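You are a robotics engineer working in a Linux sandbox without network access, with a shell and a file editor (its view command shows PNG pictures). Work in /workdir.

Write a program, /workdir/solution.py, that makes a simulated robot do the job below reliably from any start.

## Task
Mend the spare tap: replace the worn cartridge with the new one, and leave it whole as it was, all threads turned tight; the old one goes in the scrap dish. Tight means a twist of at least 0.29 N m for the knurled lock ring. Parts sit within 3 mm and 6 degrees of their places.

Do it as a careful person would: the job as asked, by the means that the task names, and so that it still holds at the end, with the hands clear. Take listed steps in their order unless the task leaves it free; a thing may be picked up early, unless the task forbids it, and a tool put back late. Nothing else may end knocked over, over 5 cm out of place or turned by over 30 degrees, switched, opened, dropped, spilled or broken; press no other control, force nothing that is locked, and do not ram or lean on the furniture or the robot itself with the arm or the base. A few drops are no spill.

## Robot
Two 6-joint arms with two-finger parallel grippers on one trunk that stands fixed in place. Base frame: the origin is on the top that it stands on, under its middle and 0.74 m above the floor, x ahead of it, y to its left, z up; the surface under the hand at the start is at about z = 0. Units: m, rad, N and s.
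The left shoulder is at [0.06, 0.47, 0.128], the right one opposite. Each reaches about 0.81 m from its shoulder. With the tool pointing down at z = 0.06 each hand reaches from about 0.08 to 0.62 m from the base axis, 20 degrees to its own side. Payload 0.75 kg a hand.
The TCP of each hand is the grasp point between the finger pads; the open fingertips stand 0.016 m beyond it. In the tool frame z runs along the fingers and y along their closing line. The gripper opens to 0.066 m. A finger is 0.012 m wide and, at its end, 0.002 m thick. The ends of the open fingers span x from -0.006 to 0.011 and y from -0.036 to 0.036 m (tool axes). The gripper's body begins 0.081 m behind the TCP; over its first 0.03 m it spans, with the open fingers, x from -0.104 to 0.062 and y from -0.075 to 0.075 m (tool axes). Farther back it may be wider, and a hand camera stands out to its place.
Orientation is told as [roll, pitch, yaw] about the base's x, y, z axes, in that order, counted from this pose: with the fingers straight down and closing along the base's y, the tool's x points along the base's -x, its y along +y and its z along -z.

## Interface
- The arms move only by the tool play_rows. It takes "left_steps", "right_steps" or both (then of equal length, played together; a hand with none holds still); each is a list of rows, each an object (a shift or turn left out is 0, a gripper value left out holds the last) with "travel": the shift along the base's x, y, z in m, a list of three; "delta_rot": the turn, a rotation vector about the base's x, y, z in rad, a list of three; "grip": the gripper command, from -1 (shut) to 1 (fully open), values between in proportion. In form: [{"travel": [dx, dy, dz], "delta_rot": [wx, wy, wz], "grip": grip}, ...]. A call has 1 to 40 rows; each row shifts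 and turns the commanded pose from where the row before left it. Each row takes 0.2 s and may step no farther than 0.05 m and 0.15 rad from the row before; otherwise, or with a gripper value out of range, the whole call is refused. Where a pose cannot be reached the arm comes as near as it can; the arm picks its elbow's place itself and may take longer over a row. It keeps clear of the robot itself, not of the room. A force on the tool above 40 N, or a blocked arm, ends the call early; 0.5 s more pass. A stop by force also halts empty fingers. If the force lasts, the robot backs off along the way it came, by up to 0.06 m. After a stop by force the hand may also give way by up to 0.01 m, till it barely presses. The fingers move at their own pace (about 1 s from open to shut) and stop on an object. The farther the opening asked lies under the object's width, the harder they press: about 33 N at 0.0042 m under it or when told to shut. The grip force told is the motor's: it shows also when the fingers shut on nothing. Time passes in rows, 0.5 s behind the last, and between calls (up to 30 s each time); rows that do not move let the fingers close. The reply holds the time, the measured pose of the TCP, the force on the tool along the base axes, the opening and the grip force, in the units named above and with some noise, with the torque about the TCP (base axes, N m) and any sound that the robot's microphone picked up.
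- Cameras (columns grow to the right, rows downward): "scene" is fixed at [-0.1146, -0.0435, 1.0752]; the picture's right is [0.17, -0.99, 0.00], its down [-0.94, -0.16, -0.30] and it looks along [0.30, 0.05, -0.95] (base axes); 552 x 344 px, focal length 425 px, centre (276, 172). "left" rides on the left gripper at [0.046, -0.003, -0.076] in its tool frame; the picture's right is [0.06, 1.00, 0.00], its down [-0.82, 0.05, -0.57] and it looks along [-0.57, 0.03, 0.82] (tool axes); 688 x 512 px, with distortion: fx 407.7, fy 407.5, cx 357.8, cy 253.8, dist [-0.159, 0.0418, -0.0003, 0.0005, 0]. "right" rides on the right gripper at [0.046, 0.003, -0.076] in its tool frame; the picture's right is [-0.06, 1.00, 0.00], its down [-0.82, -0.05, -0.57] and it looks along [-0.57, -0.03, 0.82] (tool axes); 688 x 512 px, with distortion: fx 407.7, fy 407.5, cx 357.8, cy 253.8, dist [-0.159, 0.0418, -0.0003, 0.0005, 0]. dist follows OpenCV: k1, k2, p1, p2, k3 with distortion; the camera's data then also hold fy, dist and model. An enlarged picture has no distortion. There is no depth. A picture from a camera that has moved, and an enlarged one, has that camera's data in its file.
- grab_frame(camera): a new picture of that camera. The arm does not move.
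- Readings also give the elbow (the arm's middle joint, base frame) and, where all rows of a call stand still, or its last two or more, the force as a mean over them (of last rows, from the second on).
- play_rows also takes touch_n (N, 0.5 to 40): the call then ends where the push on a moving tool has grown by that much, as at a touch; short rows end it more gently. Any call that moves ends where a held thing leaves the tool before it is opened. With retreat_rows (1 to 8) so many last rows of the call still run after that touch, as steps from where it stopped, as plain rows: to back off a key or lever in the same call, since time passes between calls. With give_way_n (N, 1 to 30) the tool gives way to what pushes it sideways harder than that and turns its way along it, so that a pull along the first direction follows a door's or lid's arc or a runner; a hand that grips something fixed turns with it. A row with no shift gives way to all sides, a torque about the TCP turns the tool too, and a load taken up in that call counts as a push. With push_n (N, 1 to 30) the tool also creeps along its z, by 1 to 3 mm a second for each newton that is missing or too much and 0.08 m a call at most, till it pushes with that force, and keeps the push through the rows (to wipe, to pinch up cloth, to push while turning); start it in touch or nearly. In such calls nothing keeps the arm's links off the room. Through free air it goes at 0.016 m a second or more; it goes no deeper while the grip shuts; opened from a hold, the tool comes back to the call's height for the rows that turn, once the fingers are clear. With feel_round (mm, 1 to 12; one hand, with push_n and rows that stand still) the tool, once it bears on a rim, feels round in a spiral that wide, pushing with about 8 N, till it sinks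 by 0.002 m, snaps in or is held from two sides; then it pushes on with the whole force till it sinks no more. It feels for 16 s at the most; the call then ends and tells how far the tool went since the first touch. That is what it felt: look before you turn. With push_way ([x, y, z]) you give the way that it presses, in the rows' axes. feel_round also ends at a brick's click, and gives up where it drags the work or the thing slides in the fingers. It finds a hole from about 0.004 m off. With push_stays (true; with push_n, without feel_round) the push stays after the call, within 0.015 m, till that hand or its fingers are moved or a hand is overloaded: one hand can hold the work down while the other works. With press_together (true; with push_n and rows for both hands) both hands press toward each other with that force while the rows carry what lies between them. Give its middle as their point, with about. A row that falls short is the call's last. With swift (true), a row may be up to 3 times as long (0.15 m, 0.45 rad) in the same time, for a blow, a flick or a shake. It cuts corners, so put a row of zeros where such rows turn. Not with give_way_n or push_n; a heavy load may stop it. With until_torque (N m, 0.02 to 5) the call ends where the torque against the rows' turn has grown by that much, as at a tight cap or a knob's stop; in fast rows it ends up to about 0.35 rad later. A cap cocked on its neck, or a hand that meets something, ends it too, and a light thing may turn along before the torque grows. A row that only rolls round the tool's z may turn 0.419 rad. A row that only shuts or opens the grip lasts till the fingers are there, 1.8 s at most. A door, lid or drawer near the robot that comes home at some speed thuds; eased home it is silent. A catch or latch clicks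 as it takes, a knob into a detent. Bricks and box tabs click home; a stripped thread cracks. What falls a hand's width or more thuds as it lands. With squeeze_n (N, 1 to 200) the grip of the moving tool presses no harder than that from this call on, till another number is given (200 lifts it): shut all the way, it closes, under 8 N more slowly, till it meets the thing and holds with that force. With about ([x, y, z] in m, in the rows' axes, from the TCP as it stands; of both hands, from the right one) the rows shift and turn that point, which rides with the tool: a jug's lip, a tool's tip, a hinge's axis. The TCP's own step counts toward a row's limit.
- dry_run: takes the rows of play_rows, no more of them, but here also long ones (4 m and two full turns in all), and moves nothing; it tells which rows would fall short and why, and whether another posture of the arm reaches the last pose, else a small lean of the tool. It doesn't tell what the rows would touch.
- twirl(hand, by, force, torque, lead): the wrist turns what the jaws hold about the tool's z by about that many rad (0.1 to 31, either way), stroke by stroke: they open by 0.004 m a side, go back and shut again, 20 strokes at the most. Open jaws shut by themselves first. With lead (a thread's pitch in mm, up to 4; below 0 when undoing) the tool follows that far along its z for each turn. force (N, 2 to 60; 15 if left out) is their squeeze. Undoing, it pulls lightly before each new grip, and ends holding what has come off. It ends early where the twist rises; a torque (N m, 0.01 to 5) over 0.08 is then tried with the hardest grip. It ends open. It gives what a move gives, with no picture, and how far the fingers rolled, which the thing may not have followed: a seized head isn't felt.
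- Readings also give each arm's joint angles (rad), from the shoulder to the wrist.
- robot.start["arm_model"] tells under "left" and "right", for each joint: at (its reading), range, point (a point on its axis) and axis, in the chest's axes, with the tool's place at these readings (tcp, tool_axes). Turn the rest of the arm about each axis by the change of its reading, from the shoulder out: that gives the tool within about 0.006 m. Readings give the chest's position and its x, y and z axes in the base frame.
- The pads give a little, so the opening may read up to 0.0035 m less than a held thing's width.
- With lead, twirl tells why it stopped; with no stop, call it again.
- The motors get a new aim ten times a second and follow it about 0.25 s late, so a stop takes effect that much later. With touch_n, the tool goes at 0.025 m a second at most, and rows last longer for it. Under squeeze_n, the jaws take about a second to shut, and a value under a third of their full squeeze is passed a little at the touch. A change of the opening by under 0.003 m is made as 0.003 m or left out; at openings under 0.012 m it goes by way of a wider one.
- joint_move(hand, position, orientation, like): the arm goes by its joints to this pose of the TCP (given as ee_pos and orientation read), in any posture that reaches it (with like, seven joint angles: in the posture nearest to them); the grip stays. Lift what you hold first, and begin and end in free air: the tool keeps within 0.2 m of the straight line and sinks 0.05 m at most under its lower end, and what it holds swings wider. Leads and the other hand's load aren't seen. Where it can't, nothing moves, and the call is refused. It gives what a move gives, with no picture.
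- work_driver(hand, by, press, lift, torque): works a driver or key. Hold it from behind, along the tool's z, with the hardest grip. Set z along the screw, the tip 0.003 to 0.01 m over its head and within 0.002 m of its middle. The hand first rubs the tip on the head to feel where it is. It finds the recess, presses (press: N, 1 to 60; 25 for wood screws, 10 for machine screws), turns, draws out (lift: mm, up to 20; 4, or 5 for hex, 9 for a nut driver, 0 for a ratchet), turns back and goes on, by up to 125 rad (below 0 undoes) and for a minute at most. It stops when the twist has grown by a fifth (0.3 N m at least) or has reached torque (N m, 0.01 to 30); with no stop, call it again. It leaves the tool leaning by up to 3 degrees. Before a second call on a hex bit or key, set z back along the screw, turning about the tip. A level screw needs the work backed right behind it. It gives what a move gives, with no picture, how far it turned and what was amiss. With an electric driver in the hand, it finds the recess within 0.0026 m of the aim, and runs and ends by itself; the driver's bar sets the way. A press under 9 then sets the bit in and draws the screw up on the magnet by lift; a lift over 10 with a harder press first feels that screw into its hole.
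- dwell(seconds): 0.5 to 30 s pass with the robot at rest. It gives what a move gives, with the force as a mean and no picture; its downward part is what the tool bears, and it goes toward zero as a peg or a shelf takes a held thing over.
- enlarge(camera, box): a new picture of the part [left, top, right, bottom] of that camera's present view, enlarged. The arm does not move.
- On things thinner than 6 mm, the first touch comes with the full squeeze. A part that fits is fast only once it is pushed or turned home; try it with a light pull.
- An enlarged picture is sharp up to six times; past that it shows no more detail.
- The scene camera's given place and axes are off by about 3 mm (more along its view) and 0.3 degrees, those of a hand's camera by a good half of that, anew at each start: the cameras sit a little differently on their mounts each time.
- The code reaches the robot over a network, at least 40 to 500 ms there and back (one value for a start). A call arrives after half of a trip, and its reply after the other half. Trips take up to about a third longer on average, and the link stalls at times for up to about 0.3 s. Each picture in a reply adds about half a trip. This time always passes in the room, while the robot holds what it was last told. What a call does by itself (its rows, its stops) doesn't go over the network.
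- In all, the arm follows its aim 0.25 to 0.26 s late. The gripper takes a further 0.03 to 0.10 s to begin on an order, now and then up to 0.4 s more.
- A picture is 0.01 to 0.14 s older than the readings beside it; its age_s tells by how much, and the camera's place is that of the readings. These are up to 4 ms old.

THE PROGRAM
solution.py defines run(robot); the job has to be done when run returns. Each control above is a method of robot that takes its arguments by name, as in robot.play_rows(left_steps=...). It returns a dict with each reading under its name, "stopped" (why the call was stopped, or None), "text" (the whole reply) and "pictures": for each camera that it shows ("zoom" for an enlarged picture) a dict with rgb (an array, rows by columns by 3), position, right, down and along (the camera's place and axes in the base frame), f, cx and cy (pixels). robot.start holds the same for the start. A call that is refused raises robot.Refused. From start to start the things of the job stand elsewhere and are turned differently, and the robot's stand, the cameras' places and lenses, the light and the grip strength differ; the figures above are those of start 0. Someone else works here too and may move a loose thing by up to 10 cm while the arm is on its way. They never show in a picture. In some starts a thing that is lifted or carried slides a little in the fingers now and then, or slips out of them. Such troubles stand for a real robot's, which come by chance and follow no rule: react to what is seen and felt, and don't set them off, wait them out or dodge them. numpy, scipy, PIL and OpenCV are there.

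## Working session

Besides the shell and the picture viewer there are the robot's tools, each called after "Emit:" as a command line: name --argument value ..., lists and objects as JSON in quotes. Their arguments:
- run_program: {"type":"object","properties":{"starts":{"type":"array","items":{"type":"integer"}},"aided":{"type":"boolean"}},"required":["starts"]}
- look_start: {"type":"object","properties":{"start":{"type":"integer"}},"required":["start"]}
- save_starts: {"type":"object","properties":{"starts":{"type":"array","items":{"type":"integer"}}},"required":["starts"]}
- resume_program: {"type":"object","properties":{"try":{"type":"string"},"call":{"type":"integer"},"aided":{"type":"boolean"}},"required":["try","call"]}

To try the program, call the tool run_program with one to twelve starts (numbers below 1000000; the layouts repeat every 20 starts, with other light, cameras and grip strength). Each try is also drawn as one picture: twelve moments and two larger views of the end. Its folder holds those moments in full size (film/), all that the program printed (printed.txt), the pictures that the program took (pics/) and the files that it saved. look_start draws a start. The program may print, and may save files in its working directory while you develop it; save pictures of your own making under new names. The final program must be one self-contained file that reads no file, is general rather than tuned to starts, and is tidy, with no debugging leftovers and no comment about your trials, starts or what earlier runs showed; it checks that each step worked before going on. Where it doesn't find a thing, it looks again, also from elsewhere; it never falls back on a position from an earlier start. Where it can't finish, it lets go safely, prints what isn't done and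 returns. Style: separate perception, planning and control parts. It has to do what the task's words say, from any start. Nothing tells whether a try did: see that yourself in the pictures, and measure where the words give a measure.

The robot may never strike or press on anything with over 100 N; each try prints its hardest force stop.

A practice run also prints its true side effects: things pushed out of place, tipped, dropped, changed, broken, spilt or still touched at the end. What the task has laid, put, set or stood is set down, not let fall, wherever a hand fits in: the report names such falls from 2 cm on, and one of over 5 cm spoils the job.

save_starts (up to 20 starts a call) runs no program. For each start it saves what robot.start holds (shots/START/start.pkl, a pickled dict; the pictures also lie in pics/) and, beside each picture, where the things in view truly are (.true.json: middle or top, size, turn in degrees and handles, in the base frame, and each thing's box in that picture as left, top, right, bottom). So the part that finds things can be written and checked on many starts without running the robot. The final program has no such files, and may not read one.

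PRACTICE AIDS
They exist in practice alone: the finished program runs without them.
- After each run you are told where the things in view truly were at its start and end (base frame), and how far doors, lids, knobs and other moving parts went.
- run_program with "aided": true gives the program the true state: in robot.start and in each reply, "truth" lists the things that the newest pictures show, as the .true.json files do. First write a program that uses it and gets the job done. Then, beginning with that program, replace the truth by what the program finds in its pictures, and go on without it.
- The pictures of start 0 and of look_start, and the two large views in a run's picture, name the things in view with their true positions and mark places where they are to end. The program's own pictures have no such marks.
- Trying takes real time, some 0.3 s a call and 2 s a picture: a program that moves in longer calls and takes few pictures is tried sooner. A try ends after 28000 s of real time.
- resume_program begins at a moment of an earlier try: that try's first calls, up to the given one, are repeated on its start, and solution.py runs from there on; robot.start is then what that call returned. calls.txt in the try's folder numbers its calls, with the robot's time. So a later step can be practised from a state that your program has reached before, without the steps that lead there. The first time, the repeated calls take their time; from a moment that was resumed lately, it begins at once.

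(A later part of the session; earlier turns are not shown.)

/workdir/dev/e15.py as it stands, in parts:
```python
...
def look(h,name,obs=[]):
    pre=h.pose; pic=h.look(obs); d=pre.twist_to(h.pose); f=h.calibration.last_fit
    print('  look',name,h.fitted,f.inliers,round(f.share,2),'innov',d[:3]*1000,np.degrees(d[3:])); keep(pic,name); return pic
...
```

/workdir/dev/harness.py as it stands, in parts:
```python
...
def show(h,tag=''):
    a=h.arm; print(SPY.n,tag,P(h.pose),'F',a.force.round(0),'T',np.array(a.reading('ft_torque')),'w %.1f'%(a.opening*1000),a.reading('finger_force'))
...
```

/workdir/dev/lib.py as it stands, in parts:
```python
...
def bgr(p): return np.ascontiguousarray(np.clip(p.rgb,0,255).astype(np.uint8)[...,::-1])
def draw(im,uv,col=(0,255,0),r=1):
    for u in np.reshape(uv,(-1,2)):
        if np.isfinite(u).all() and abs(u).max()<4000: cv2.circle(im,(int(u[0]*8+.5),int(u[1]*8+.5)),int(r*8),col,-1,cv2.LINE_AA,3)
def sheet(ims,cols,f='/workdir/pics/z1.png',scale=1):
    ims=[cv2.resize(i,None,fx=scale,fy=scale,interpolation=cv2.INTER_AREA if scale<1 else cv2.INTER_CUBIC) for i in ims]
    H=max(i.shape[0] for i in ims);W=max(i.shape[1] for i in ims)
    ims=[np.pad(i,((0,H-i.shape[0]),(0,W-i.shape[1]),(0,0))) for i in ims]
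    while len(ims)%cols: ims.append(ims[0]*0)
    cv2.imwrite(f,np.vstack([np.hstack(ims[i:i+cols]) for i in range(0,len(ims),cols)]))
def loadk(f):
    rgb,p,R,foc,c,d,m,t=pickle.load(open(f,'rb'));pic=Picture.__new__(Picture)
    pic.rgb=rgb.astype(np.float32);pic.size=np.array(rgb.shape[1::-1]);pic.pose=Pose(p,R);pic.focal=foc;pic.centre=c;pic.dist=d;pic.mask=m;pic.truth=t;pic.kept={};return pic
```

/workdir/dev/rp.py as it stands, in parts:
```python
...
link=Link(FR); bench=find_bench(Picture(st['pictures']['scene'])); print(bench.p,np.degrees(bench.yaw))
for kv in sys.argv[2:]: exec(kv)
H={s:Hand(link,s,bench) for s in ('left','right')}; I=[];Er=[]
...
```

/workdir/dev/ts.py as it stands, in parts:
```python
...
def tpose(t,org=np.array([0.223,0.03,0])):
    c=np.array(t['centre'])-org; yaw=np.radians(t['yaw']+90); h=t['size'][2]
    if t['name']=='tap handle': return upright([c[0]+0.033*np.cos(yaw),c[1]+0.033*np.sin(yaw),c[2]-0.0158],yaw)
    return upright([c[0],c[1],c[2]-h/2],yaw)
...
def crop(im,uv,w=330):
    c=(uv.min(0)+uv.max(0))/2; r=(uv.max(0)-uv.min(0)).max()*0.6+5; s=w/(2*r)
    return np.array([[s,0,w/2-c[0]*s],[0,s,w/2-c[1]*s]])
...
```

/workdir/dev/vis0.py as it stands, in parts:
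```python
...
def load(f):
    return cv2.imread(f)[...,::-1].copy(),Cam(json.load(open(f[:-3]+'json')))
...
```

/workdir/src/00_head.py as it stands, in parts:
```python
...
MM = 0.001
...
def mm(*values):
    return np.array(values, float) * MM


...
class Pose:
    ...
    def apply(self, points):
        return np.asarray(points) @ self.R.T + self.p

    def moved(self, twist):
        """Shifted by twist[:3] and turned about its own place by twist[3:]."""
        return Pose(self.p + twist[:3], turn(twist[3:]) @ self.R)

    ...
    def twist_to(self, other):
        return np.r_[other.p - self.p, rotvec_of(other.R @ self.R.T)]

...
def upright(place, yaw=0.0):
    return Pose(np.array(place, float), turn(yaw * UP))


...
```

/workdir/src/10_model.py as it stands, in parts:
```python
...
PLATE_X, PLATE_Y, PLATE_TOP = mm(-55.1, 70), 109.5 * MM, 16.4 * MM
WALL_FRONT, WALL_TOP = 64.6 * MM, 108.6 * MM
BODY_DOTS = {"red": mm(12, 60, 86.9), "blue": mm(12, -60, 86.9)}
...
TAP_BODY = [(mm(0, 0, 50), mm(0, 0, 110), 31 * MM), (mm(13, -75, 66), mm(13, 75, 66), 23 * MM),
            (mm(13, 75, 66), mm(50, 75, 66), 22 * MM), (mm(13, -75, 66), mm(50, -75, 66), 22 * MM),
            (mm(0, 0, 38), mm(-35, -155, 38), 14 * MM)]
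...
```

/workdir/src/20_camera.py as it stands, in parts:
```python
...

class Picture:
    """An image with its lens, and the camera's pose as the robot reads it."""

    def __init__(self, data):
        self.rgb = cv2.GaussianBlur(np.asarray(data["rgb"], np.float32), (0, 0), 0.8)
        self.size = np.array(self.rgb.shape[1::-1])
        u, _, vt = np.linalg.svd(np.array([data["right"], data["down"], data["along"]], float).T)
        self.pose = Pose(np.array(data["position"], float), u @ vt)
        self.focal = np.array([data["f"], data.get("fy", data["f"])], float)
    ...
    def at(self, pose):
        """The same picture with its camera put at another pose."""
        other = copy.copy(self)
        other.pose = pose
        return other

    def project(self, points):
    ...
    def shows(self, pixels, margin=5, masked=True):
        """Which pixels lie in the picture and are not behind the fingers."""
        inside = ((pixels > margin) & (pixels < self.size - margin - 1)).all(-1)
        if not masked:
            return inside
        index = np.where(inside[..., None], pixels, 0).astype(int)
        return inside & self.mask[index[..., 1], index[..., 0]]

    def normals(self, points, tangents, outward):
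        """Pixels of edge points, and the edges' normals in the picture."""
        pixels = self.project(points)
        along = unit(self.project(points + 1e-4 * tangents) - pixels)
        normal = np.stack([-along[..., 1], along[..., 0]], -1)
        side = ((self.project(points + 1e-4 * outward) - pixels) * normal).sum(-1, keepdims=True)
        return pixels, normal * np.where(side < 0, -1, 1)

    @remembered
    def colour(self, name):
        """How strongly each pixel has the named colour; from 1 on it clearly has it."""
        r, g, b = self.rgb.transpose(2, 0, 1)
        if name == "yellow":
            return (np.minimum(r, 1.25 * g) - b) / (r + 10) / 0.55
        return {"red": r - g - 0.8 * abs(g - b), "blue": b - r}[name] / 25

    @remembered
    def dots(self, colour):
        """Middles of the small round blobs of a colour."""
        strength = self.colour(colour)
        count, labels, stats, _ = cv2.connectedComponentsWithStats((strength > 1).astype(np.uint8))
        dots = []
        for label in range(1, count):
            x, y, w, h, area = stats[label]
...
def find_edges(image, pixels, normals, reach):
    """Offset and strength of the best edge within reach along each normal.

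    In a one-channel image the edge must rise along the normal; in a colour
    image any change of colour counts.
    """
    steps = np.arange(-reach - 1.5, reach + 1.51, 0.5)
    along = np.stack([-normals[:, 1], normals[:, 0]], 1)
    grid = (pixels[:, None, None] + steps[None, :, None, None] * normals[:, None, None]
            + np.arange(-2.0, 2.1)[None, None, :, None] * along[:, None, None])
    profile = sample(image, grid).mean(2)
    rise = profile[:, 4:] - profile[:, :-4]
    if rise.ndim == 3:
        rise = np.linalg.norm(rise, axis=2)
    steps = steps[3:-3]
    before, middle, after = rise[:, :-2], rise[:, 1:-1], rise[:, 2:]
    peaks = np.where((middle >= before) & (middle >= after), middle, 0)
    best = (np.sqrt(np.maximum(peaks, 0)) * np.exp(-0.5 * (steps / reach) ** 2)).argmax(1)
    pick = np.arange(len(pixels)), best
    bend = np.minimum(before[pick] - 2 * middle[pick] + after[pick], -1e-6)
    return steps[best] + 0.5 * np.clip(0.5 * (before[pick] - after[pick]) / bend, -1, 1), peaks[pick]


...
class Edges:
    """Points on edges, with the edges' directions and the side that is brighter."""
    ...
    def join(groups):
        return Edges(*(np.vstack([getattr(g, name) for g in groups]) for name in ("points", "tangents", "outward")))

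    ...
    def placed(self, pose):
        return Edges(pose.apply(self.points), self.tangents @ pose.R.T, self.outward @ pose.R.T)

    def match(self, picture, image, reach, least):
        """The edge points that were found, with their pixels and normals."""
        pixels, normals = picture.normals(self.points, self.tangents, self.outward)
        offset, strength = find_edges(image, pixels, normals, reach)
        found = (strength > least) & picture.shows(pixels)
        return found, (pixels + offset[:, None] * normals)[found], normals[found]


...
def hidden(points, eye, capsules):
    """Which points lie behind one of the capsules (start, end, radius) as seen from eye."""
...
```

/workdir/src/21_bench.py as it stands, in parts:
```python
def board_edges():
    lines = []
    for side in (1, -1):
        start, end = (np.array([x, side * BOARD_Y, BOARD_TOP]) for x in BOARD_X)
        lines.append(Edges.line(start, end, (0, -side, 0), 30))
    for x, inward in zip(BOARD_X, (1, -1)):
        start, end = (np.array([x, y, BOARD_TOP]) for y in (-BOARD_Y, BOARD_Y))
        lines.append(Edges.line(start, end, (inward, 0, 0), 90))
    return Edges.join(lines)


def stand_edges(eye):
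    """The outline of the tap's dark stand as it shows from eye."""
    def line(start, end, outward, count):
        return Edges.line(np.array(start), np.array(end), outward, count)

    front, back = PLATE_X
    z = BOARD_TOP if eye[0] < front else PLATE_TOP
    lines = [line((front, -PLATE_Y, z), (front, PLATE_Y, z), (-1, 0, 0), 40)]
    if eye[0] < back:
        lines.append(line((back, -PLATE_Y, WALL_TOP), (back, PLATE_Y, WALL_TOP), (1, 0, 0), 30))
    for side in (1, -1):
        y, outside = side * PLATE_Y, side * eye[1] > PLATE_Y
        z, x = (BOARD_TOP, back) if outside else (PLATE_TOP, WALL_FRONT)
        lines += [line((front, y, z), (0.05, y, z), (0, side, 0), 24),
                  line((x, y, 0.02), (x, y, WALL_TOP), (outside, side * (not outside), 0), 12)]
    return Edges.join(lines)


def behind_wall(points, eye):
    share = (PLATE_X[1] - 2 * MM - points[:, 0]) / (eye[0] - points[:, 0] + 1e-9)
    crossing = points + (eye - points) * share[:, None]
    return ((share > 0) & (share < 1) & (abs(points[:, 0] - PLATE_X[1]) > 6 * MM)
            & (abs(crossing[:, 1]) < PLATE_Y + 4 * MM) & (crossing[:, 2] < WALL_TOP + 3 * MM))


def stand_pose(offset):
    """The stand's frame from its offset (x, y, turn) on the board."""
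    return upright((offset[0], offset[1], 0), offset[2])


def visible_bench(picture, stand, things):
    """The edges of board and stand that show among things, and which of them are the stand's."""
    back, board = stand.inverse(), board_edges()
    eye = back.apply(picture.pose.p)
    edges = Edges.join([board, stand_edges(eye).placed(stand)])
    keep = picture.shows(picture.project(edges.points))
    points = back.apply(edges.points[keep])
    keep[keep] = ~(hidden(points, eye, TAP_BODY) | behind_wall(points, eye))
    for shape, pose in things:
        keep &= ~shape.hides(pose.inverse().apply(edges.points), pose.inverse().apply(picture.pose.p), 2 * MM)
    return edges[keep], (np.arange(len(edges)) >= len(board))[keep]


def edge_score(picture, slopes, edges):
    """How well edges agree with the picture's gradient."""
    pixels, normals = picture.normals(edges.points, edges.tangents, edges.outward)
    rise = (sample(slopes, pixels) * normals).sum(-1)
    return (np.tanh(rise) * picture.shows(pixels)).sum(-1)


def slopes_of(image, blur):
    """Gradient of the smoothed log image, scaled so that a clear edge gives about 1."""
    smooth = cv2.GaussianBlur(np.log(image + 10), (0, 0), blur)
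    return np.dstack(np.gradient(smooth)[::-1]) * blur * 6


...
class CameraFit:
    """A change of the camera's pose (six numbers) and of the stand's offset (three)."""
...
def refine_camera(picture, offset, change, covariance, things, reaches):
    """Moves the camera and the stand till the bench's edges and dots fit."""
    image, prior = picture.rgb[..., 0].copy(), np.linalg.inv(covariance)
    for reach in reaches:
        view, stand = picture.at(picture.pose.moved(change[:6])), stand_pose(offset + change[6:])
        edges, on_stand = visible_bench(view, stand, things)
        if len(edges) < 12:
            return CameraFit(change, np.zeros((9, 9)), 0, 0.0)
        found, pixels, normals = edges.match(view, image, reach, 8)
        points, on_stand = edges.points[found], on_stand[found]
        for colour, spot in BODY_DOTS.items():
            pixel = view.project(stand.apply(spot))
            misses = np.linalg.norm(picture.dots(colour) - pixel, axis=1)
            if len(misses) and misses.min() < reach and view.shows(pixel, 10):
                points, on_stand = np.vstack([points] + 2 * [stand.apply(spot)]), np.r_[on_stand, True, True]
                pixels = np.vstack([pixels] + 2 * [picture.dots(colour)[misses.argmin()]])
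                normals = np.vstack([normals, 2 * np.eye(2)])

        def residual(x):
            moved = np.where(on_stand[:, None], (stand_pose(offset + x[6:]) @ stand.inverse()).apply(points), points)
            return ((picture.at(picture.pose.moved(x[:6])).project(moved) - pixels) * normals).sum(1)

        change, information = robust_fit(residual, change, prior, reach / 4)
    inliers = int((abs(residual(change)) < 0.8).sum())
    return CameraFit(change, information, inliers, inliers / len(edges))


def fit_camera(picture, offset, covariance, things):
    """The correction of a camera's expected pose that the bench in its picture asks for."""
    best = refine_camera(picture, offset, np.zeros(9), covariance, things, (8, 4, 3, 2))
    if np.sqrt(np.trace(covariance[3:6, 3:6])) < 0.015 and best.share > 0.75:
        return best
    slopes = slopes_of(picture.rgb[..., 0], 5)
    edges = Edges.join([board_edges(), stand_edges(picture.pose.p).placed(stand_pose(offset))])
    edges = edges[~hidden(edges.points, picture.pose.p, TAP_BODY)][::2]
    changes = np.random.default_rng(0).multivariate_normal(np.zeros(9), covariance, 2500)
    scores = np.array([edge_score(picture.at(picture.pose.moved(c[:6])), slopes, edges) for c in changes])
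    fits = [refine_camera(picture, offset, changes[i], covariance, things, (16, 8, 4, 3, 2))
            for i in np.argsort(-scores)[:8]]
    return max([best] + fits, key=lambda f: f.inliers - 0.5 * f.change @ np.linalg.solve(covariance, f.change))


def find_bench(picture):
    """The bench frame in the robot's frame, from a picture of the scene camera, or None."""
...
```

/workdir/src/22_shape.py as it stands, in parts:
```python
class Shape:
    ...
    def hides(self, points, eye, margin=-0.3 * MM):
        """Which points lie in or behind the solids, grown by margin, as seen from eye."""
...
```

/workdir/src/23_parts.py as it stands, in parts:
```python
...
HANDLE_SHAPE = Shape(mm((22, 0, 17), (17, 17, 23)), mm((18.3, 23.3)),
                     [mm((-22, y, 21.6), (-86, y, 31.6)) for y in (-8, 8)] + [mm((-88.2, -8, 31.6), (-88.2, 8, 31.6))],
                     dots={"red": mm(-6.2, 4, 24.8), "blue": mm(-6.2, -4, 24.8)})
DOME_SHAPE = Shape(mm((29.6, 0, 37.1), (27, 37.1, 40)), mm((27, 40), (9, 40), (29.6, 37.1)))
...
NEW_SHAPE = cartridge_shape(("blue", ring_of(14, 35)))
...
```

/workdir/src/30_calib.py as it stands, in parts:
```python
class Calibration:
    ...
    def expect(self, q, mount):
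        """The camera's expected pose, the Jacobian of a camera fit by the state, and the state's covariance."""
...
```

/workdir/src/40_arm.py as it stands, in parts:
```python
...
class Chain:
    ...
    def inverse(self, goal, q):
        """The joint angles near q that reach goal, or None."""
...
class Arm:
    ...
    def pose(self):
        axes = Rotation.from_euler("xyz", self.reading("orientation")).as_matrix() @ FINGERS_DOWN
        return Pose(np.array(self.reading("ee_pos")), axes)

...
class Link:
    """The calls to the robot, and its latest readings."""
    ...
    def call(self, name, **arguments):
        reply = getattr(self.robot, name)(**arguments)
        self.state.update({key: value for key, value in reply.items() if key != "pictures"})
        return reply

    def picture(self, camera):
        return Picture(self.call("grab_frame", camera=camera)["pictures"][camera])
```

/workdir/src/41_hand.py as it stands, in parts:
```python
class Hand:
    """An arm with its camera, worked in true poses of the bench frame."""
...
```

```bash
cd /workdir/dev; cat >> lib.py <<'EOF'
def rawpic(f):
    d=json.load(open(f[:-3]+'json')); d['rgb']=np.ascontiguousarray(cv2.imread(f)[...,::-1]); return d
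class Replay:
    """feeds back the recorded replies"""
    class Refused(Exception): pass
    def __init__(s,run):
        s.dir=d=sorted(glob.glob('/workdir/runs/'+run+'*'))[0]; s.log=pickle.load(open(d+'/log.pkl','rb')); s.i=0
        if os.path.exists(d+'/start.pkl'): s.start=pickle.load(open(d+'/start.pkl','rb'))
        else: s.start=pickle.load(open('/workdir/shots/%d/start.pkl'%(int(d.split('start')[-1])%20),'rb'))
        s.start['pictures']={c:rawpic(d+f'/pics/000_{c}.png') for c in ('scene','left','right')}
        s.files=[f for f in sorted(glob.glob(d+'/pics/*.png')) if not os.path.basename(f).startswith('000')]; s.k=0
    def __getattr__(s,name):
        def g(**kw):
            n,nm,k0,rep=s.log[s.i]; s.i+=1
            if nm!=name: raise SystemExit(f'replay diverged at {n}: {nm} vs {name}')
            rep=dict(rep)
            if name in('grab_frame','enlarge'):
                c,=rep['pictures']; rep['pictures']={c:dict(rep['pictures'][c],rgb=rawpic(s.files[s.k])['rgb'])}; s.k+=1
            return rep
        return g
EOF
cat > t4.py <<'EOF'
from lib import *
for run in sys.argv[1:]:
    R=Replay(run); link=Link(R); bench=find_bench(Picture(R.start['pictures']['scene'])); print(run,(bench.p-[.173,-.02,0])*1000,np.degrees(bench.yaw))
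    H={}
    while R.i<len(R.log):
        n,nm,kw,_=R.log[R.i]
        if nm!='grab_frame': link.call(nm); continue
        s=kw['camera']; h=H.setdefault(s,Hand(link,s,bench)); h.correction*=0
        c=h.calibration; pre=h.pose
        if h.mount is not None:
            cam,J,cov=c.expect(h.q,h.mount); sp=np.sqrt(np.diag(J@cov@J.T))*np.r_[[1000]*3,[57]*3,1000,1000,57]
        else: sp=None
        pic=h.look([(HANDLE_SHAPE,upright(mm(0,0,152))),(DOME_SHAPE,upright(mm(0,0,109)))]); f=c.last_fit; d=pre.twist_to(h.pose)
        print(n,s,h.fitted,f.inliers,round(f.share,2),'spread',sp,'\n     innov',d[:3]*1000,np.degrees(d[3:]),'mount',None if h.mount is None else (h.mount.p-h.stated_mount.p)*1000)
        print('     q',np.degrees(c.state[:6]),'flex',c.state[6:9],'bench',c.state[9:12]*1000,np.degrees(c.state[12:15]),'tool',c.state[15:18]*1000,'stand',c.state[18:]*[1000,1000,57])
EOF
python3 t4.py 018_start34 018_start18
```

```text
018_start34 [ 0.08  4.68 -0.  ] -0.10697951125329971
4 left True 150 0.81 spread None 
     innov [10.44 10.4   1.41] [ 3.47 -2.01  1.06] mount [ 0.27 -0.95  0.11]
     q [-0.47  0.3   0.28 -3.07  1.75  0.49] flex [-0.  0. -0.] bench [ 0.46 -0.97  4.25] [ 0.09 -0.06 -0.02] tool [-0.02  0.01 -0.07] stand [ 0.36 -0.99  0.11]
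6 left False 37 0.31 spread [2.23 2.07 2.03 0.23 0.23 0.1  0.53 1.46 0.12] 
     innov [ 0.14  0.38 -0.06] [ 0.03 -0.03  0.01] mount [ 0.27 -0.95  0.11]
     q [-0.47  0.3   0.28 -3.07  1.75  0.49] flex [-0.  0. -0.] bench [ 0.46 -0.97  4.25] [ 0.09 -0.06 -0.02] tool [-0.02  0.01 -0.07] stand [ 0.36 -0.99  0.11]
8 left True 105 0.81 spread [2.79 2.24 2.91 0.31 0.24 0.12 0.53 1.46 0.12] 
     innov [-4.33  1.47  1.13] [ 0.03 -0.09  0.01] mount [ 0.27 -0.95  0.11]
     q [ 0.86  0.2  -0.01 -3.21  2.02  1.8 ] flex [-0.01 -0.    0.02] bench [6.83 3.12 2.72] [0.15 0.04 0.05] tool [ 0.05  0.11 -0.04] stand [ 0.06 -0.3   0.1 ]
13 right True 168 0.84 spread None 
     innov [-2.29  4.06 -0.62] [ 0.32  0.26 -0.67] mount [-1.23  1.81  0.5 ]
     q [ 0.06  0.2  -0.15  0.39 -0.23  0.69] flex [-0. -0.  0.] bench [-1.43  1.77 -0.27] [ 0.   -0.   -0.02] tool [-0.03  0.02  0.  ] stand [ 0.02 -0.49 -0.06]
15 right True 77 0.65 spread [2.17 1.95 1.99 0.23 0.2  0.1  0.47 1.33 0.13] 
     innov [0.51 0.14 0.25] [-0.02 -0.04  0.04] mount [-1.23  1.81  0.5 ]
     q [ 0.01  0.1  -0.05  0.43 -0.25  0.64] flex [ 0. -0.  0.] bench [-1.33  2.06 -0.36] [-0.02 -0.01  0.01] tool [-0.03  0.06  0.01] stand [-0.16 -0.72 -0.06]
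17 right True 113 0.92 spread [1.22 1.62 0.84 0.16 0.16 0.08 0.46 1.18 0.12] 
     innov [ 0.84  0.8  -0.09] [-0.03 -0.05  0.01] mount [-1.23  1.81  0.5 ]
     q [-0.25  0.16  0.03  0.42 -0.33  0.38] flex [ 0.01 -0.   -0.  ] bench [-2.95  3.78  0.28] [-0.   -0.03  0.02] tool [ 0.53 -0.2  -0.01] stand [-0.19 -0.29 -0.04]
018_start18 [ 7.93  2.58 -0.  ] -0.33326095790571914
4 left True 148 0.77 spread None 
     innov [10.45  2.49  0.89] [ 0.77 -1.46  1.43] mount [ 0.56  0.35 -0.79]
     q [-0.74  0.19 -0.2  -1.59  0.12  0.64] flex [-0. -0. -0.] bench [ 0.81 -1.25  0.96] [ 0.03 -0.04  0.02] tool [-0.02  0.01 -0.02] stand [-0.09 -0.27  0.11]
6 left False 61 0.5 spread [2.23 2.11 2.04 0.23 0.24 0.1  0.52 1.48 0.12] 
     innov [ 0.19 -0.12  0.12] [ 0.    0.   -0.05] mount [ 0.56  0.35 -0.79]
     q [-0.74  0.19 -0.2  -1.59  0.12  0.64] flex [-0. -0. -0.] bench [ 0.81 -1.25  0.96] [ 0.03 -0.04  0.02] tool [-0.02  0.01 -0.02] stand [-0.09 -0.27  0.11]
8 left True 99 0.78 spread [2.82 2.32 2.95 0.31 0.25 0.13 0.52 1.48 0.12] 
     innov [-3.77  1.34  0.57] [-0.08  0.02 -0.  ] mount [ 0.56  0.35 -0.79]
     q [ 0.4   0.35 -0.68 -1.68  0.34  1.74] flex [-0.01 -0.    0.01] bench [ 5.91  3.3  -0.11] [0.07 0.04 0.05] tool [0.05 0.1  0.  ] stand [-0.31  0.14  0.09]
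13 right True 168 0.72 spread None 
     innov [ 8.97 -0.98 -0.13] [-1.94  0.02  0.35] mount [-2.18  0.32  1.01]
     q [-0.41  0.91 -0.26 -0.83  0.98 -0.7 ] flex [-0. -0. -0.] bench [4.47 2.27 3.73] [-0.05  0.    0.02] tool [-0.04 -0.07 -0.06] stand [ 0.02  0.16 -0.07]
15 right True 89 0.74 spread [2.17 1.88 1.86 0.21 0.21 0.1  0.48 1.29 0.14] 
     innov [-0.33 -0.77  0.67] [-0.05  0.04  0.11] mount [-2.18  0.32  1.01]
     q [-0.07  0.67 -0.07 -0.84  0.98 -0.37] flex [-0. -0.  0.] bench [6.49 2.26 3.45] [-0.1   0.03  0.03] tool [ 0.13 -0.01 -0.05] stand [-0.1  -0.29 -0.1 ]
17 right True 113 0.92 spread [1.21 1.53 0.79 0.15 0.16 0.08 0.46 1.13 0.11] 
     innov [ 0.4   0.35 -0.86] [-0.    0.    0.06] mount [-2.18  0.32  1.01]
     q [-0.35  0.56  0.09 -0.83  0.96 -0.64] flex [0. 0. 0.] bench [5.32 4.33 3.57] [-0.1   0.02  0.02] tool [ 0.71 -0.14 -0.05] stand [-0.25 -0.15 -0.05]
```

```bash
cd /workdir/dev; cat > t5.py <<'EOF'
from lib import *
_rc=refine_camera; ims=[]
def refine_camera(picture, offset, change, covariance, things, reaches):
    f=_rc(picture, offset, change, covariance, things, reaches); S=np.r_[[1000]*3,[57]*3,1000,1000,57]
    if ON:
        print('   ',change*S,'->',f.change*S,f.inliers,round(f.share,2))
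        v=picture.at(picture.pose.moved(f.change[:6])); im=bgr(v); e,_=visible_bench(v,stand_pose(offset+f.change[6:]),things); draw(im,v.project(e.points),r=1.5); ims.append(im)
    return f
ON=False
R=Replay(sys.argv[1]); link=Link(R); bench=find_bench(Picture(R.start['pictures']['scene'])); H={}
while R.i<6:
    n,nm,kw,_=R.log[R.i]
    if nm!='grab_frame': link.call(nm); continue
    s=kw['camera']; h=H.setdefault(s,Hand(link,s,bench)); h.correction*=0; ON=n==6
    pic=h.look([(HANDLE_SHAPE,upright(mm(0,0,152))),(DOME_SHAPE,upright(mm(0,0,109)))])
sheet(ims[:2],2,scale=1.2)
EOF
python3 t5.py 018_start34
```

```text
Traceback (most recent call last):
  File "/workdir/dev/t5.py", line 16, in <module>
    sheet(ims[:2],2,scale=1.2)
    ~~~~~^^^^^^^^^^^^^^^^^^^^^
  File "/workdir/dev/lib.py", line 12, in sheet
    H=max(i.shape[0] for i in ims);W=max(i.shape[1] for i in ims)
ValueError: max() iterable argument is empty
```

View /workdir/pics/z1.png

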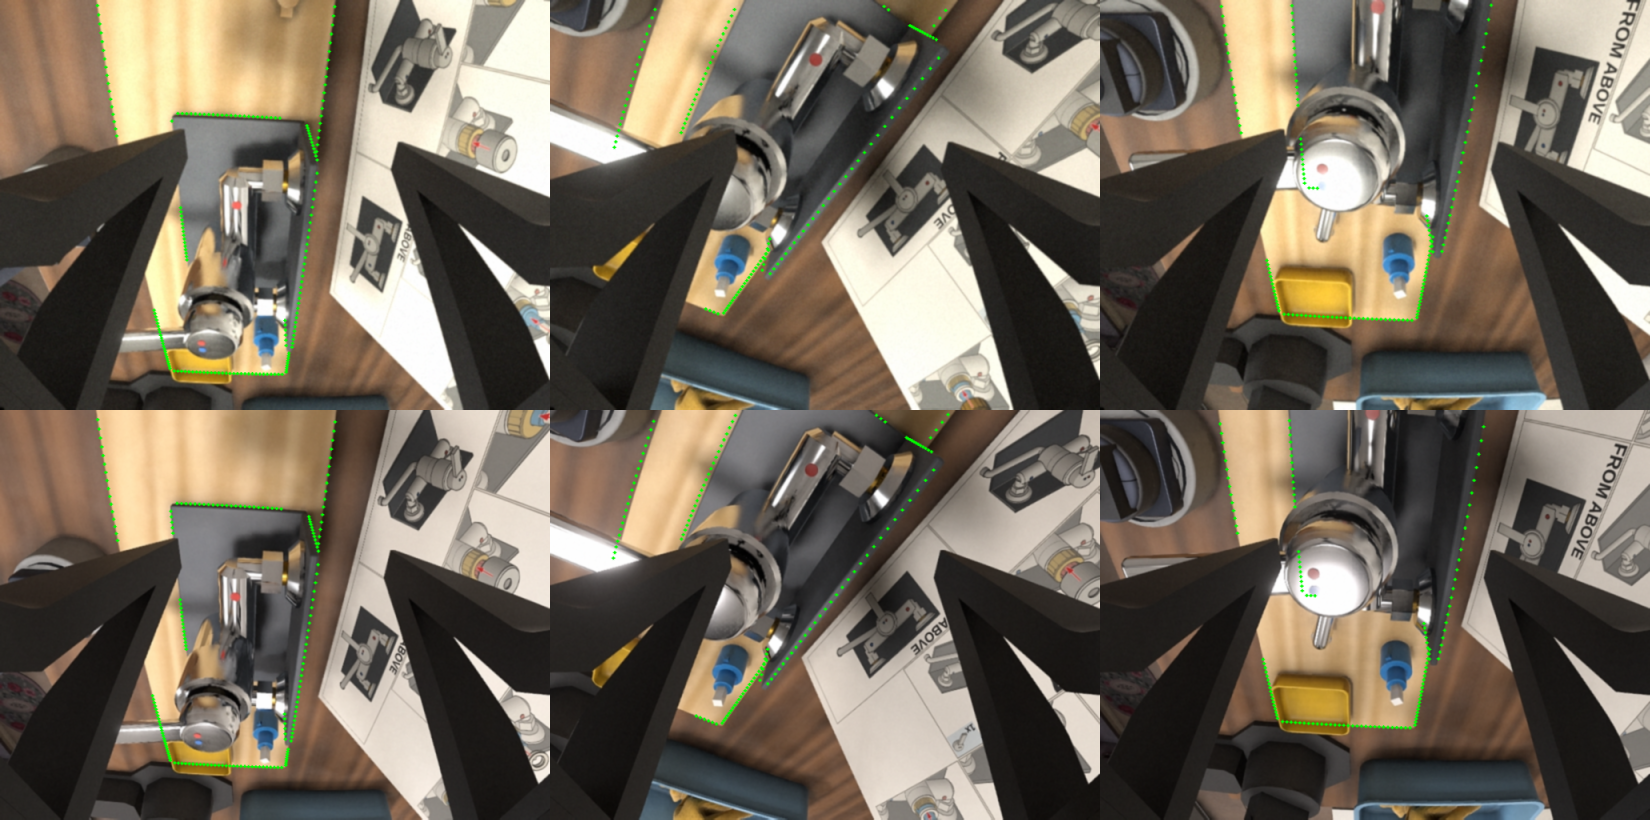

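```bash
cd /workdir/dev; sed -i 's/^ON=False/ON=False; import lib; lib.refine_camera=refine_camera/' t5.py; python3 t5.py 018_start34
```

```text
    [0. 0. 0. 0. 0. 0. 0. 0. 0.] -> [ 0.57 -0.96  5.71  0.34  0.26 -0.27 -1.05 -0.48  0.01] 36 0.3
    [ 1.36 -0.98  2.43  0.24  0.33 -0.04  0.95 -0.25 -0.02] -> [ 0.47 -0.74  5.94  0.29  0.23 -0.25 -1.03 -0.39  0.  ] 35 0.29
    [ 2.08 -0.77  1.42  0.19  0.53  0.05  1.03 -0.67  0.14] -> [ 0.33 -0.66  5.82  0.28  0.21 -0.25 -1.14 -0.35  0.  ] 36 0.3
    [ 1.22  0.31  2.11  0.16  0.26 -0.16  0.7   0.48 -0.04] -> [ 0.26 -0.62  5.81  0.28  0.2  -0.25 -1.19 -0.32 -0.01] 36 0.3
    [-0.73  2.2   4.23 -0.23 -0.07 -0.07 -0.27  1.88  0.19] -> [ 0.39 -0.7   5.85  0.29  0.22 -0.25 -1.1  -0.37  0.  ] 36 0.3
    [ 1.52 -0.83  6.06 -0.08  0.26 -0.26  0.06  0.08 -0.1 ] -> [ 0.24 -0.6   5.82  0.27  0.2  -0.25 -1.2  -0.32 -0.01] 37 0.31
    [ 0.18  1.74  2.77 -0.15  0.14  0.05  0.6  -0.98  0.19] -> [ 0.35 -0.67  5.84  0.28  0.21 -0.25 -1.12 -0.36 -0.  ] 37 0.31
    [-1.02  2.13  5.06 -0.09 -0.09  0.02  0.44  2.42 -0.  ] -> [ 0.34 -0.67  5.81  0.29  0.21 -0.25 -1.14 -0.35  0.  ] 35 0.29
    [-1.46 -0.18  4.38  0.11 -0.09 -0.03  0.75  0.25 -0.14] -> [ 0.34 -0.67  5.81  0.29  0.21 -0.25 -1.14 -0.35  0.  ] 37 0.31
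```

View /workdir/pics/z1.png

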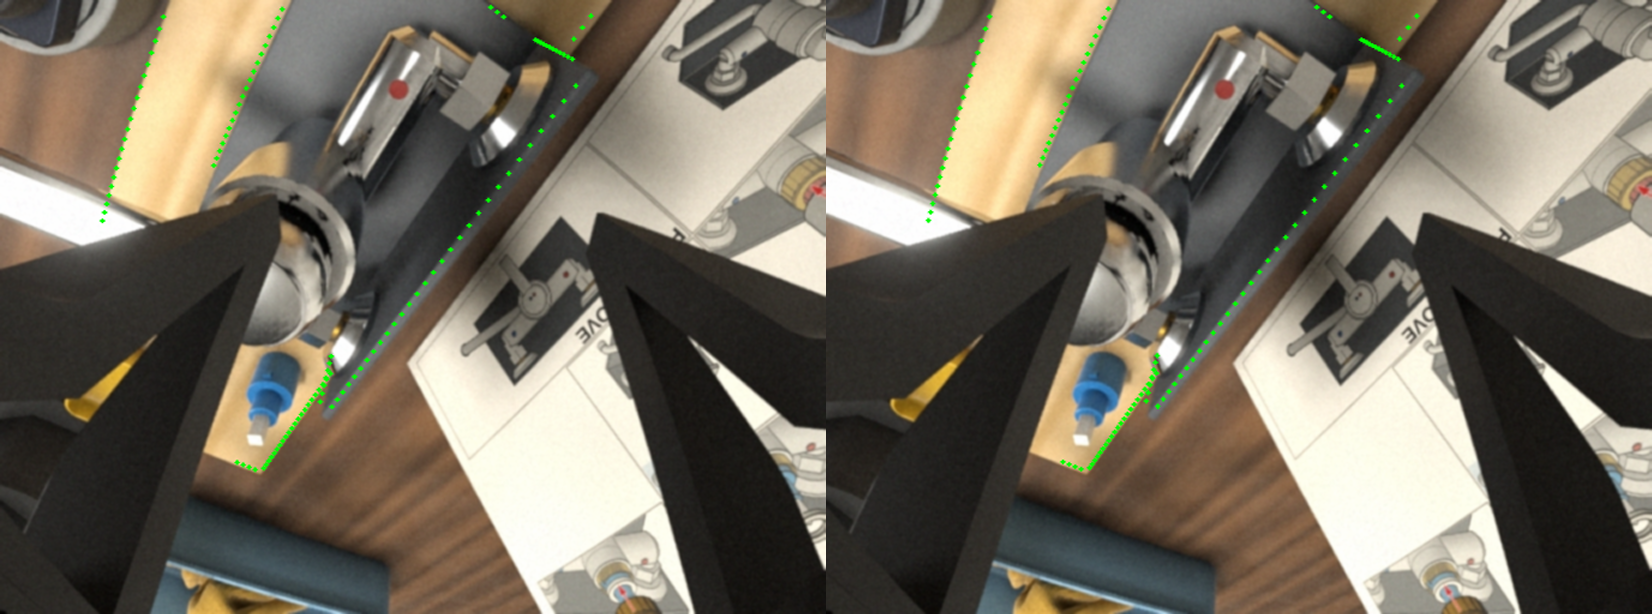

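```bash
cd /workdir; python3 - <<'EOF'
import re
p='src/21_bench.py'; s=open(p).read()
s=s.replace("""    if eye[0] < back:
        lines.append(line((back, -PLATE_Y, WALL_TOP), (back, PLATE_Y, WALL_TOP), (1, 0, 0), 30))
""","""    if eye[0] < back:
        lines.append(line((back, -PLATE_Y, WALL_TOP), (back, PLATE_Y, WALL_TOP), (1, 0, 0), 30))
    if eye[0] < WALL_FRONT - 15 * MM:
        lines.append(line((WALL_FRONT, -PLATE_Y, WALL_TOP), (WALL_FRONT, PLATE_Y, WALL_TOP), (1, 0, 0), 16))
""")
old=s[s.index("def visible_bench"):s.index("def edge_score")]
new='''def unhidden(edges, picture, stand, things):
    """Those of the bench's edges that neither the tap nor one of the things (shape, pose) covers."""
    edges = edges[picture.shows(picture.project(edges.points))]
    points, eye = stand.inverse().apply(edges.points), stand.inverse().apply(picture.pose.p)
    covered = hidden(points, eye, TAP_BODY) | behind_wall(points, eye)
    for shape, pose in things:
        covered |= shape.hides(pose.inverse().apply(edges.points), pose.inverse().apply(picture.pose.p), 2 * MM)
    return edges[~covered]


def visible_bench(picture, stand, things):
    """The board's edges and the stand's, as far as they show."""
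    outline = stand_edges(stand.inverse().apply(picture.pose.p)).placed(stand)
    return [unhidden(edges, picture, stand, things) for edges in (board_edges(), outline)]


'''
s=s.replace(old,new)
old=s[s.index("    image, prior = picture.rgb"):s.index("        for colour, spot in BODY_DOTS")]
new='''    prior = np.linalg.inv(covariance)
    for reach in reaches:
        view, stand = picture.at(picture.pose.moved(change[:6])), stand_pose(offset + change[6:])
        groups = visible_bench(view, stand, things)
        expected = sum(map(len, groups))
        if expected < 12:
            return CameraFit(change, np.zeros((9, 9)), 0, 0.0)
        matches = [edges.match(view, picture.tone(tone), reach, 8) for edges, tone in zip(groups, BENCH_TONES)]
        found, pixels, normals = (np.concatenate(parts) for parts in zip(*matches))
        points, on_stand = Edges.join(groups).points[found], (np.arange(expected) >= len(groups[0]))[found]
'''
s=s.replace(old,new).replace("inliers, inliers / len(edges))\n\n\ndef fit_camera","inliers, inliers / expected)\n\n\ndef fit_camera")
old=s[s.index("    slopes = slopes_of(picture.rgb[..., 0], 5)"):s.index("    fits = [refine_camera")]
new='''    changes = np.random.default_rng(0).multivariate_normal(np.zeros(9), covariance, 2000)
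    views, scores = [picture.at(picture.pose.moved(change[:6])) for change in changes], 0
    outlines = board_edges(), stand_edges(picture.pose.p).placed(stand_pose(offset))
    for edges, tone in zip(outlines, BENCH_TONES):
        slopes = slopes_of(picture.tone(tone), 5)
        edges = edges[~hidden(edges.points, picture.pose.p, TAP_BODY)][::2]
        scores += np.array([edge_score(view, slopes, edges) for view in views])
'''
s=s.replace(old,new)
s=s.replace("def board_edges():",'BENCH_TONES = "light", "warm"    # the board is lighter than the table, wood is warmer than the stand\n\n\ndef board_edges():')
open(p,'w').write(s)
p='src/20_camera.py'; s=open(p).read()
s=s.replace('''    @remembered
    def colour(self''','''    @remembered
    def tone(self, name):
        """A one-channel image of how light, or how warm and light, each pixel is."""
        weights = {"light": LIGHT, "warm": WARM}[name]
        return np.maximum(self.rgb @ np.float32(weights), 0)

    @remembered
    def colour(self''')
s=s.replace("class Picture:","LIGHT,WARM=(1,0,0),(2,0,-1.2)\nclass Picture:")
s=s.replace("    steps = np.arange(-reach - 1.5","    if not len(pixels):\n        return np.zeros(0), np.zeros(0)\n    steps = np.arange(-reach - 1.5")
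open(p,'w').write(s)
EOF
cd dev; cat > t6.py <<'EOF'
from lib import *
import lib
for kv in sys.argv[1:]: exec(kv,lib.__dict__)
out=[]
for run in sorted(glob.glob('/workdir/runs/018*')):
    R=Replay(os.path.basename(run)); link=Link(R); bench=find_bench(Picture(R.start['pictures']['scene'])); H={}; row=[]
    if bench is None: print('no bench'); continue
    while R.i<len(R.log):
        n,nm,kw,_=R.log[R.i]
        if nm!='grab_frame': link.call(nm); continue
        s=kw['camera']; h=H.setdefault(s,Hand(link,s,bench)); h.correction*=0
        pic=h.look([(HANDLE_SHAPE,upright(mm(0,0,152))),(DOME_SHAPE,upright(mm(0,0,109)))]); row.append(h.calibration.last_fit.share)
    out.append(row)
print(sys.argv[1:],np.mean(out),np.min(out),np.sort(np.ravel(out))[:6])
EOF
(python3 t6.py & python3 t6.py "LIGHT=(0,1,0)" & python3 t6.py "LIGHT=(0.5,0.5,0)" & python3 t6.py "LIGHT=(0,1,0);WARM=(2.5,0,-2)" & python3 t6.py "LIGHT=(0,1,0);WARM=(1.5,0,-0.7)" & wait); nproc
```

```text
['LIGHT=(0.5,0.5,0)'] 0.8650950490892932 0.7573529411764706 [0.76 0.79 0.8  0.8  0.81 0.82]
['LIGHT=(0,1,0);WARM=(1.5,0,-0.7)'] 0.8521759632287083 0.7426470588235294 [0.74 0.77 0.77 0.8  0.8  0.8 ]
['LIGHT=(0,1,0);WARM=(2.5,0,-2)'] 0.8528929731210804 0.7536231884057971 [0.75 0.76 0.76 0.76 0.77 0.81]
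['LIGHT=(0,1,0)'] 0.8657326951663373 0.7573529411764706 [0.76 0.78 0.8  0.8  0.81 0.82]
[] 0.8627279331759982 0.7573529411764706 [0.76 0.78 0.78 0.8  0.8  0.81]
2
```

```bash
cd /workdir/dev; sed -i 's/^for kv in sys.argv\[2:\]: exec(kv)/import lib\nfor kv in sys.argv[2:]: exec(kv,lib.__dict__)/' rp.py; (python3 rp.py q | head -2 | tail -1 & wait); for o in "LIGHT=(1,0,0)" "LIGHT=(0,1,0)" "LIGHT=(0,1,0);WARM=(1,0,0)" ; do echo $o; python3 rp.py q "$o" | sed -n 2,3p; done
```

```text
innov rms [0.4  0.59 0.46 0.1  0.06 0.16] 82
LIGHT=(1,0,0)
innov rms [0.4  0.59 0.46 0.1  0.06 0.16] 82
err mean [ 0.21  0.7   0.48  0.18 -0.13] rms [0.62 1.05 1.06 0.73 0.39] 72
LIGHT=(0,1,0)
innov rms [0.4  0.59 0.46 0.1  0.06 0.15] 82
err mean [ 0.18  0.69  0.48  0.16 -0.11] rms [0.61 1.07 1.08 0.73 0.4 ] 72
LIGHT=(0,1,0);WARM=(1,0,0)
innov rms [0.41 0.59 0.47 0.1  0.06 0.15] 82
err mean [ 0.12  0.74  0.48  0.13 -0.1 ] rms [0.6  1.13 1.08 0.72 0.42] 72
```

```bash
cd /workdir; python3 - <<'EOF'
p='src/20_camera.py'; s=open(p).read()
s=s.replace("LIGHT,WARM=(1,0,0),(2,0,-1.2)\n","").replace('{"light": LIGHT, "warm": WARM}','{"light": (0.5, 0.5, 0), "warm": (2, 0, -1.2)}')
open(p,'w').write(s)
EOF
cd dev; cat > t7.py <<'EOF'
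from ts import *
ims=[]
for c,n in (('011:0292','new cartridge'),('011:0297','new cartridge'),('012:0305','new cartridge'),('012:0331','new cartridge'),('011:0258','worn cartridge'),('011:0290','worn cartridge')):
    pic=loadk(g(*c.split(':'))); t=tpose(pic.truth[n]); M=crop(None,pic.project(t.apply(NEW_SHAPE.edges.points)),400); ims.append(cv2.warpAffine(bgr(pic),M,(400,400),flags=cv2.INTER_CUBIC))
for c in ('009:0106','011:0242'):
    pic=loadk(g(*c.split(':'))); ims.append(cv2.resize(bgr(pic)[:,88:600],(400,400)))
sheet(ims,4)
EOF
python3 t7.py
```

```text
(no output)
```

View /workdir/pics/z1.png

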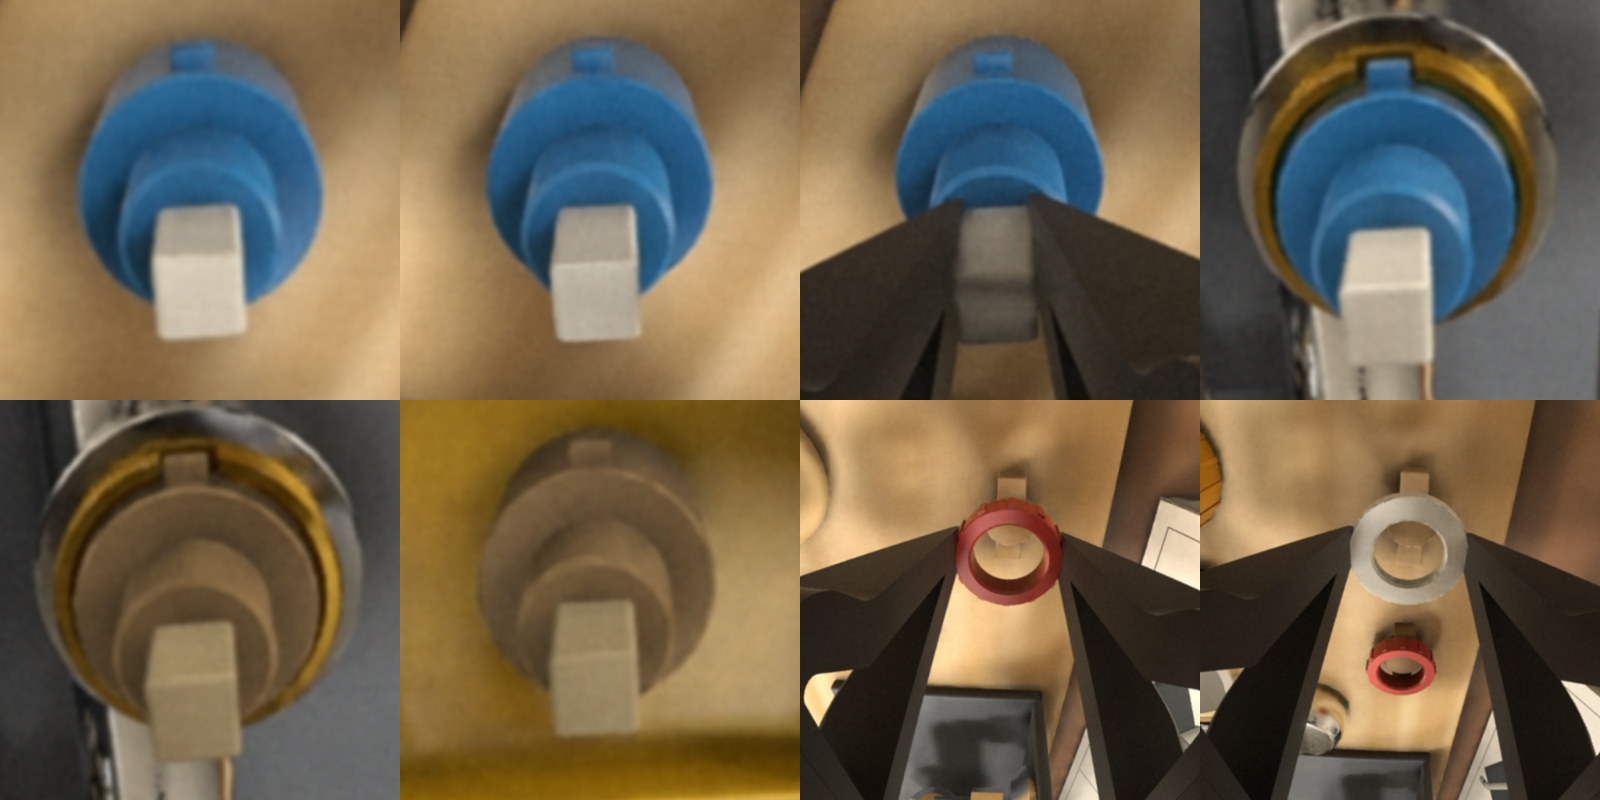

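```bash
cd /workdir; grep -E "cw |tight|regrip|press|open|!|truth knurled" runs/013_start12/notes.txt | head -52 | cut -c1-200; python3 - <<'EOF'
import pickle
s=pickle.load(open('/workdir/shots/12/start.pkl','rb')); print(s['arm_model']['left']['range'], s['arm_model']['right']['range'])
l=pickle.load(open('/workdir/runs/014_start12/log.pkl','rb'))
print([(n,r['heard']) for n,_,_,r in l if r.get('heard')])
for run in ('007','008','009','011','012'):
    l=pickle.load(open(f'/workdir/runs/{run}_start12/log.pkl','rb')); print(run,[(n,r['heard']) for n,_,_,r in l if r.get('heard')])
EOF
```

```text
398 press [  2.27  -0.31 139.16] yaw 90.4 tilt [ 0.43 -0.68] F [ 10. -19.   3.] T [ 0.24  0.16 -0.02] w 50.0 32.3
   truth knurled lock ring [ -1.   0. 130.] [49. 49. 21.] yaw -130.0 tilt 2 [118. 142.]
399 cw [  0.75  -0.2  139.37] yaw 15.6 tilt [ 0.49 -0.8 ] F [ 4. -2. -5.] T [-0.4  -0.17 -0.02] w 50.0 32.3
400 cw [ -0.01   1.14 139.95] yaw -59.1 tilt [ 0.45 -0.87] F [  6. -12.  -1.] T [0.02 0.04 0.02] w 50.0 32.7
401 cw [  0.98   2.1  139.75] yaw -134.5 tilt [ 0.49 -0.88] F [  7. -17.   3.] T [0.23 0.09 0.  ] w 50.0 32.3
   truth knurled lock ring [ -1.   0. 130.] [49. 49. 21.] yaw 5.0 tilt 1 [119. 141.]
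411 regrip [  2.5    0.82 136.8 ] yaw 90.0 tilt [0.32 0.1 ] F [ 1. -1. -0.] T [-0.15 -0.12 -0.01] w 49.3 32.4
412 cw [  1.45  -0.2  136.73] yaw 15.8 tilt [ 0.38 -0.2 ] F [ 1.  3. -3.] T [ 0.14 -0.06  0.07] w 49.0 32.0
413 cw [  0.21   0.94 136.72] yaw -59.0 tilt [ 0.18 -0.33] F [-1.  6. -2.] T [-0.57  0.19  0.03] w 49.0 31.3
414 cw [  0.98   1.93 136.29] yaw -134.0 tilt [ 0.17 -0.17] F [ 3. -8.  0.] T [-0.27 -0.08  0.1 ] w 49.0 31.3
   truth knurled lock ring [ -1.   0. 128.] [49. 49. 21.] yaw 138.0 tilt 0 [117. 139.]
421 regrip [  2.05   0.2  135.34] yaw 90.4 tilt [ 0.28 -0.12] F [ 1. -1.  1.] T [-0.13 -0.13  0.07] w 50.0 32.9
422 cw [  0.78  -0.09 135.14] yaw 16.3 tilt [ 0.36 -0.12] F [-1. 11. -8.] T [-0.6  -0.1   0.09] w 50.0 32.6
423 cw [  0.03   1.04 135.13] yaw -58.7 tilt [ 0.27 -0.22] F [ 1.  5. -2.] T [-0.56  0.12  0.03] w 50.0 32.8
424 cw [  0.89   2.09 134.86] yaw -133.9 tilt [ 0.17 -0.18] F [ 2. -3.  0.] T [-0.09  0.12  0.08] w 50.0 32.2
   truth knurled lock ring [ -1.   0. 127.] [49. 49. 21.] yaw -85.0 tilt 0 [116. 137.]
433 regrip [  1.96   0.38 135.04] yaw 89.9 tilt [0.23 0.03] F [-1.  5.  0.] T [-0.35 -0.19 -0.02] w 49.0 33.1
434 cw [  0.35  -0.12 135.07] yaw 15.7 tilt [ 0.31 -0.11] F [2. 0. 0.] T [-0.1  -0.08  0.07] w 49.0 32.0
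435 cw [ -0.53   1.53 134.91] yaw -59.3 tilt [ 0.15 -0.14] F [1. 2. 0.] T [-0.29  0.35  0.06] w 49.0 32.2
436 cw [  0.95   2.54 134.77] yaw -134.0 tilt [ 0.21 -0.06] F [ 0.  6. -1.] T [-0.37 -0.08  0.04] w 49.0 32.0
   truth knurled lock ring [ -1.   0. 126.] [49. 49. 21.] yaw 49.0 tilt 0 [115. 136.]
444 regrip [  1.74   0.5  132.8 ] yaw 90.3 tilt [0.12 0.01] F [ 3. -4.  1.] T [0.15 0.04 0.04] w 50.0 33.1
445 cw [  0.58   0.15 132.64] yaw 15.7 tilt [ 0.32 -0.1 ] F [ 2. -3.  1.] T [-0.07 -0.12  0.04] w 50.0 32.8
446 cw [ -0.09   1.39 132.49] yaw -59.0 tilt [ 0.14 -0.29] F [-0.  4. -2.] T [-0.6   0.05  0.03] w 50.0 32.4
447 cw [  0.46   2.3  132.39] yaw -133.9 tilt [ 0.16 -0.14] F [ 2. -4. -0.] T [-0.44 -0.14  0.09] w 50.0 33.5
   truth knurled lock ring [ -1.   1. 124.] [49. 49. 21.] yaw -174.0 tilt 0 [114. 135.]
454 regrip [  1.77   0.54 132.26] yaw 90.2 tilt [ 0.09 -0.04] F [ 1.  4. -0.] T [-0.17 -0.12  0.  ] w 49.7 32.7
455 cw [  0.05   0.27 132.2 ] yaw 16.0 tilt [ 0.09 -0.12] F [ 1. -1. -2.] T [-0.33 -0.08  0.1 ] w 49.3 31.9
456 cw [ -0.69   2.15 131.97] yaw -59.2 tilt [-0.02 -0.1 ] F [-2.  7. -2.] T [-0.43  0.01  0.04] w 49.3 31.9
  ! 457 play_rows stopped in row 7 (left hand): the torque grew by the amount asked; the commanded pose is now the measured one
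457 cw [ -0.06   3.54 131.73] yaw -101.4 tilt [-0.03  0.09] F [ 3. -3.  1.] T [ 0.3   0.07 -0.24] w 49.0 31.0
   truth knurled lock ring [ -1.   1. 123.] [49. 49. 21.] yaw -8.0 tilt 0 [113. 134.]
460 tight [  0.02   3.61 131.78] yaw -101.2 tilt [-0.03  0.08] F [1. 0. 0.] T [0.18 0.08 0.07] w 49.0 30.4
461 tight [  0.12   3.56 131.72] yaw -101.2 tilt [-0.08  0.02] F [-1. -3.  2.] T [ 0.21 -0.3   0.53] w 49.0 30.4
464 open [  0.08   3.22 132.13] yaw -100.4 tilt [ 0.03 -0.02] F [ 0. -1. -5.] T [0.19 0.07 0.  ] w 65.9 0.0
   truth knurled lock ring [ -1.   1. 123.] [49. 49. 21.] yaw -8.0 tilt 0 [113. 134.]
   truth knurled lock ring [ -2.   1. 123.] [49. 49. 21.] yaw -8.0 tilt 0 [113. 134.]
[[-3.05433, 3.05433], [-1.81514, 1.22173], [0.0, 0.0], [0.03491, 3.10669], [-3.05433, 3.05433], [-1.8326, 2.19911], [-3.05433, 3.05433]] [[-3.05433, 3.05433], [-1.81514, 1.22173], [0.0, 0.0], [0.03491, 3.10669], [-3.05433, 3.05433], [-1.8326, 2.19911], [-3.05433, 3.05433]]
[(548, 'snap'), (588, 'snap')]
007 [(22, 'pop')]
008 [(68, 'pop')]
009 [(65, 'pop')]
011 []
012 []
```

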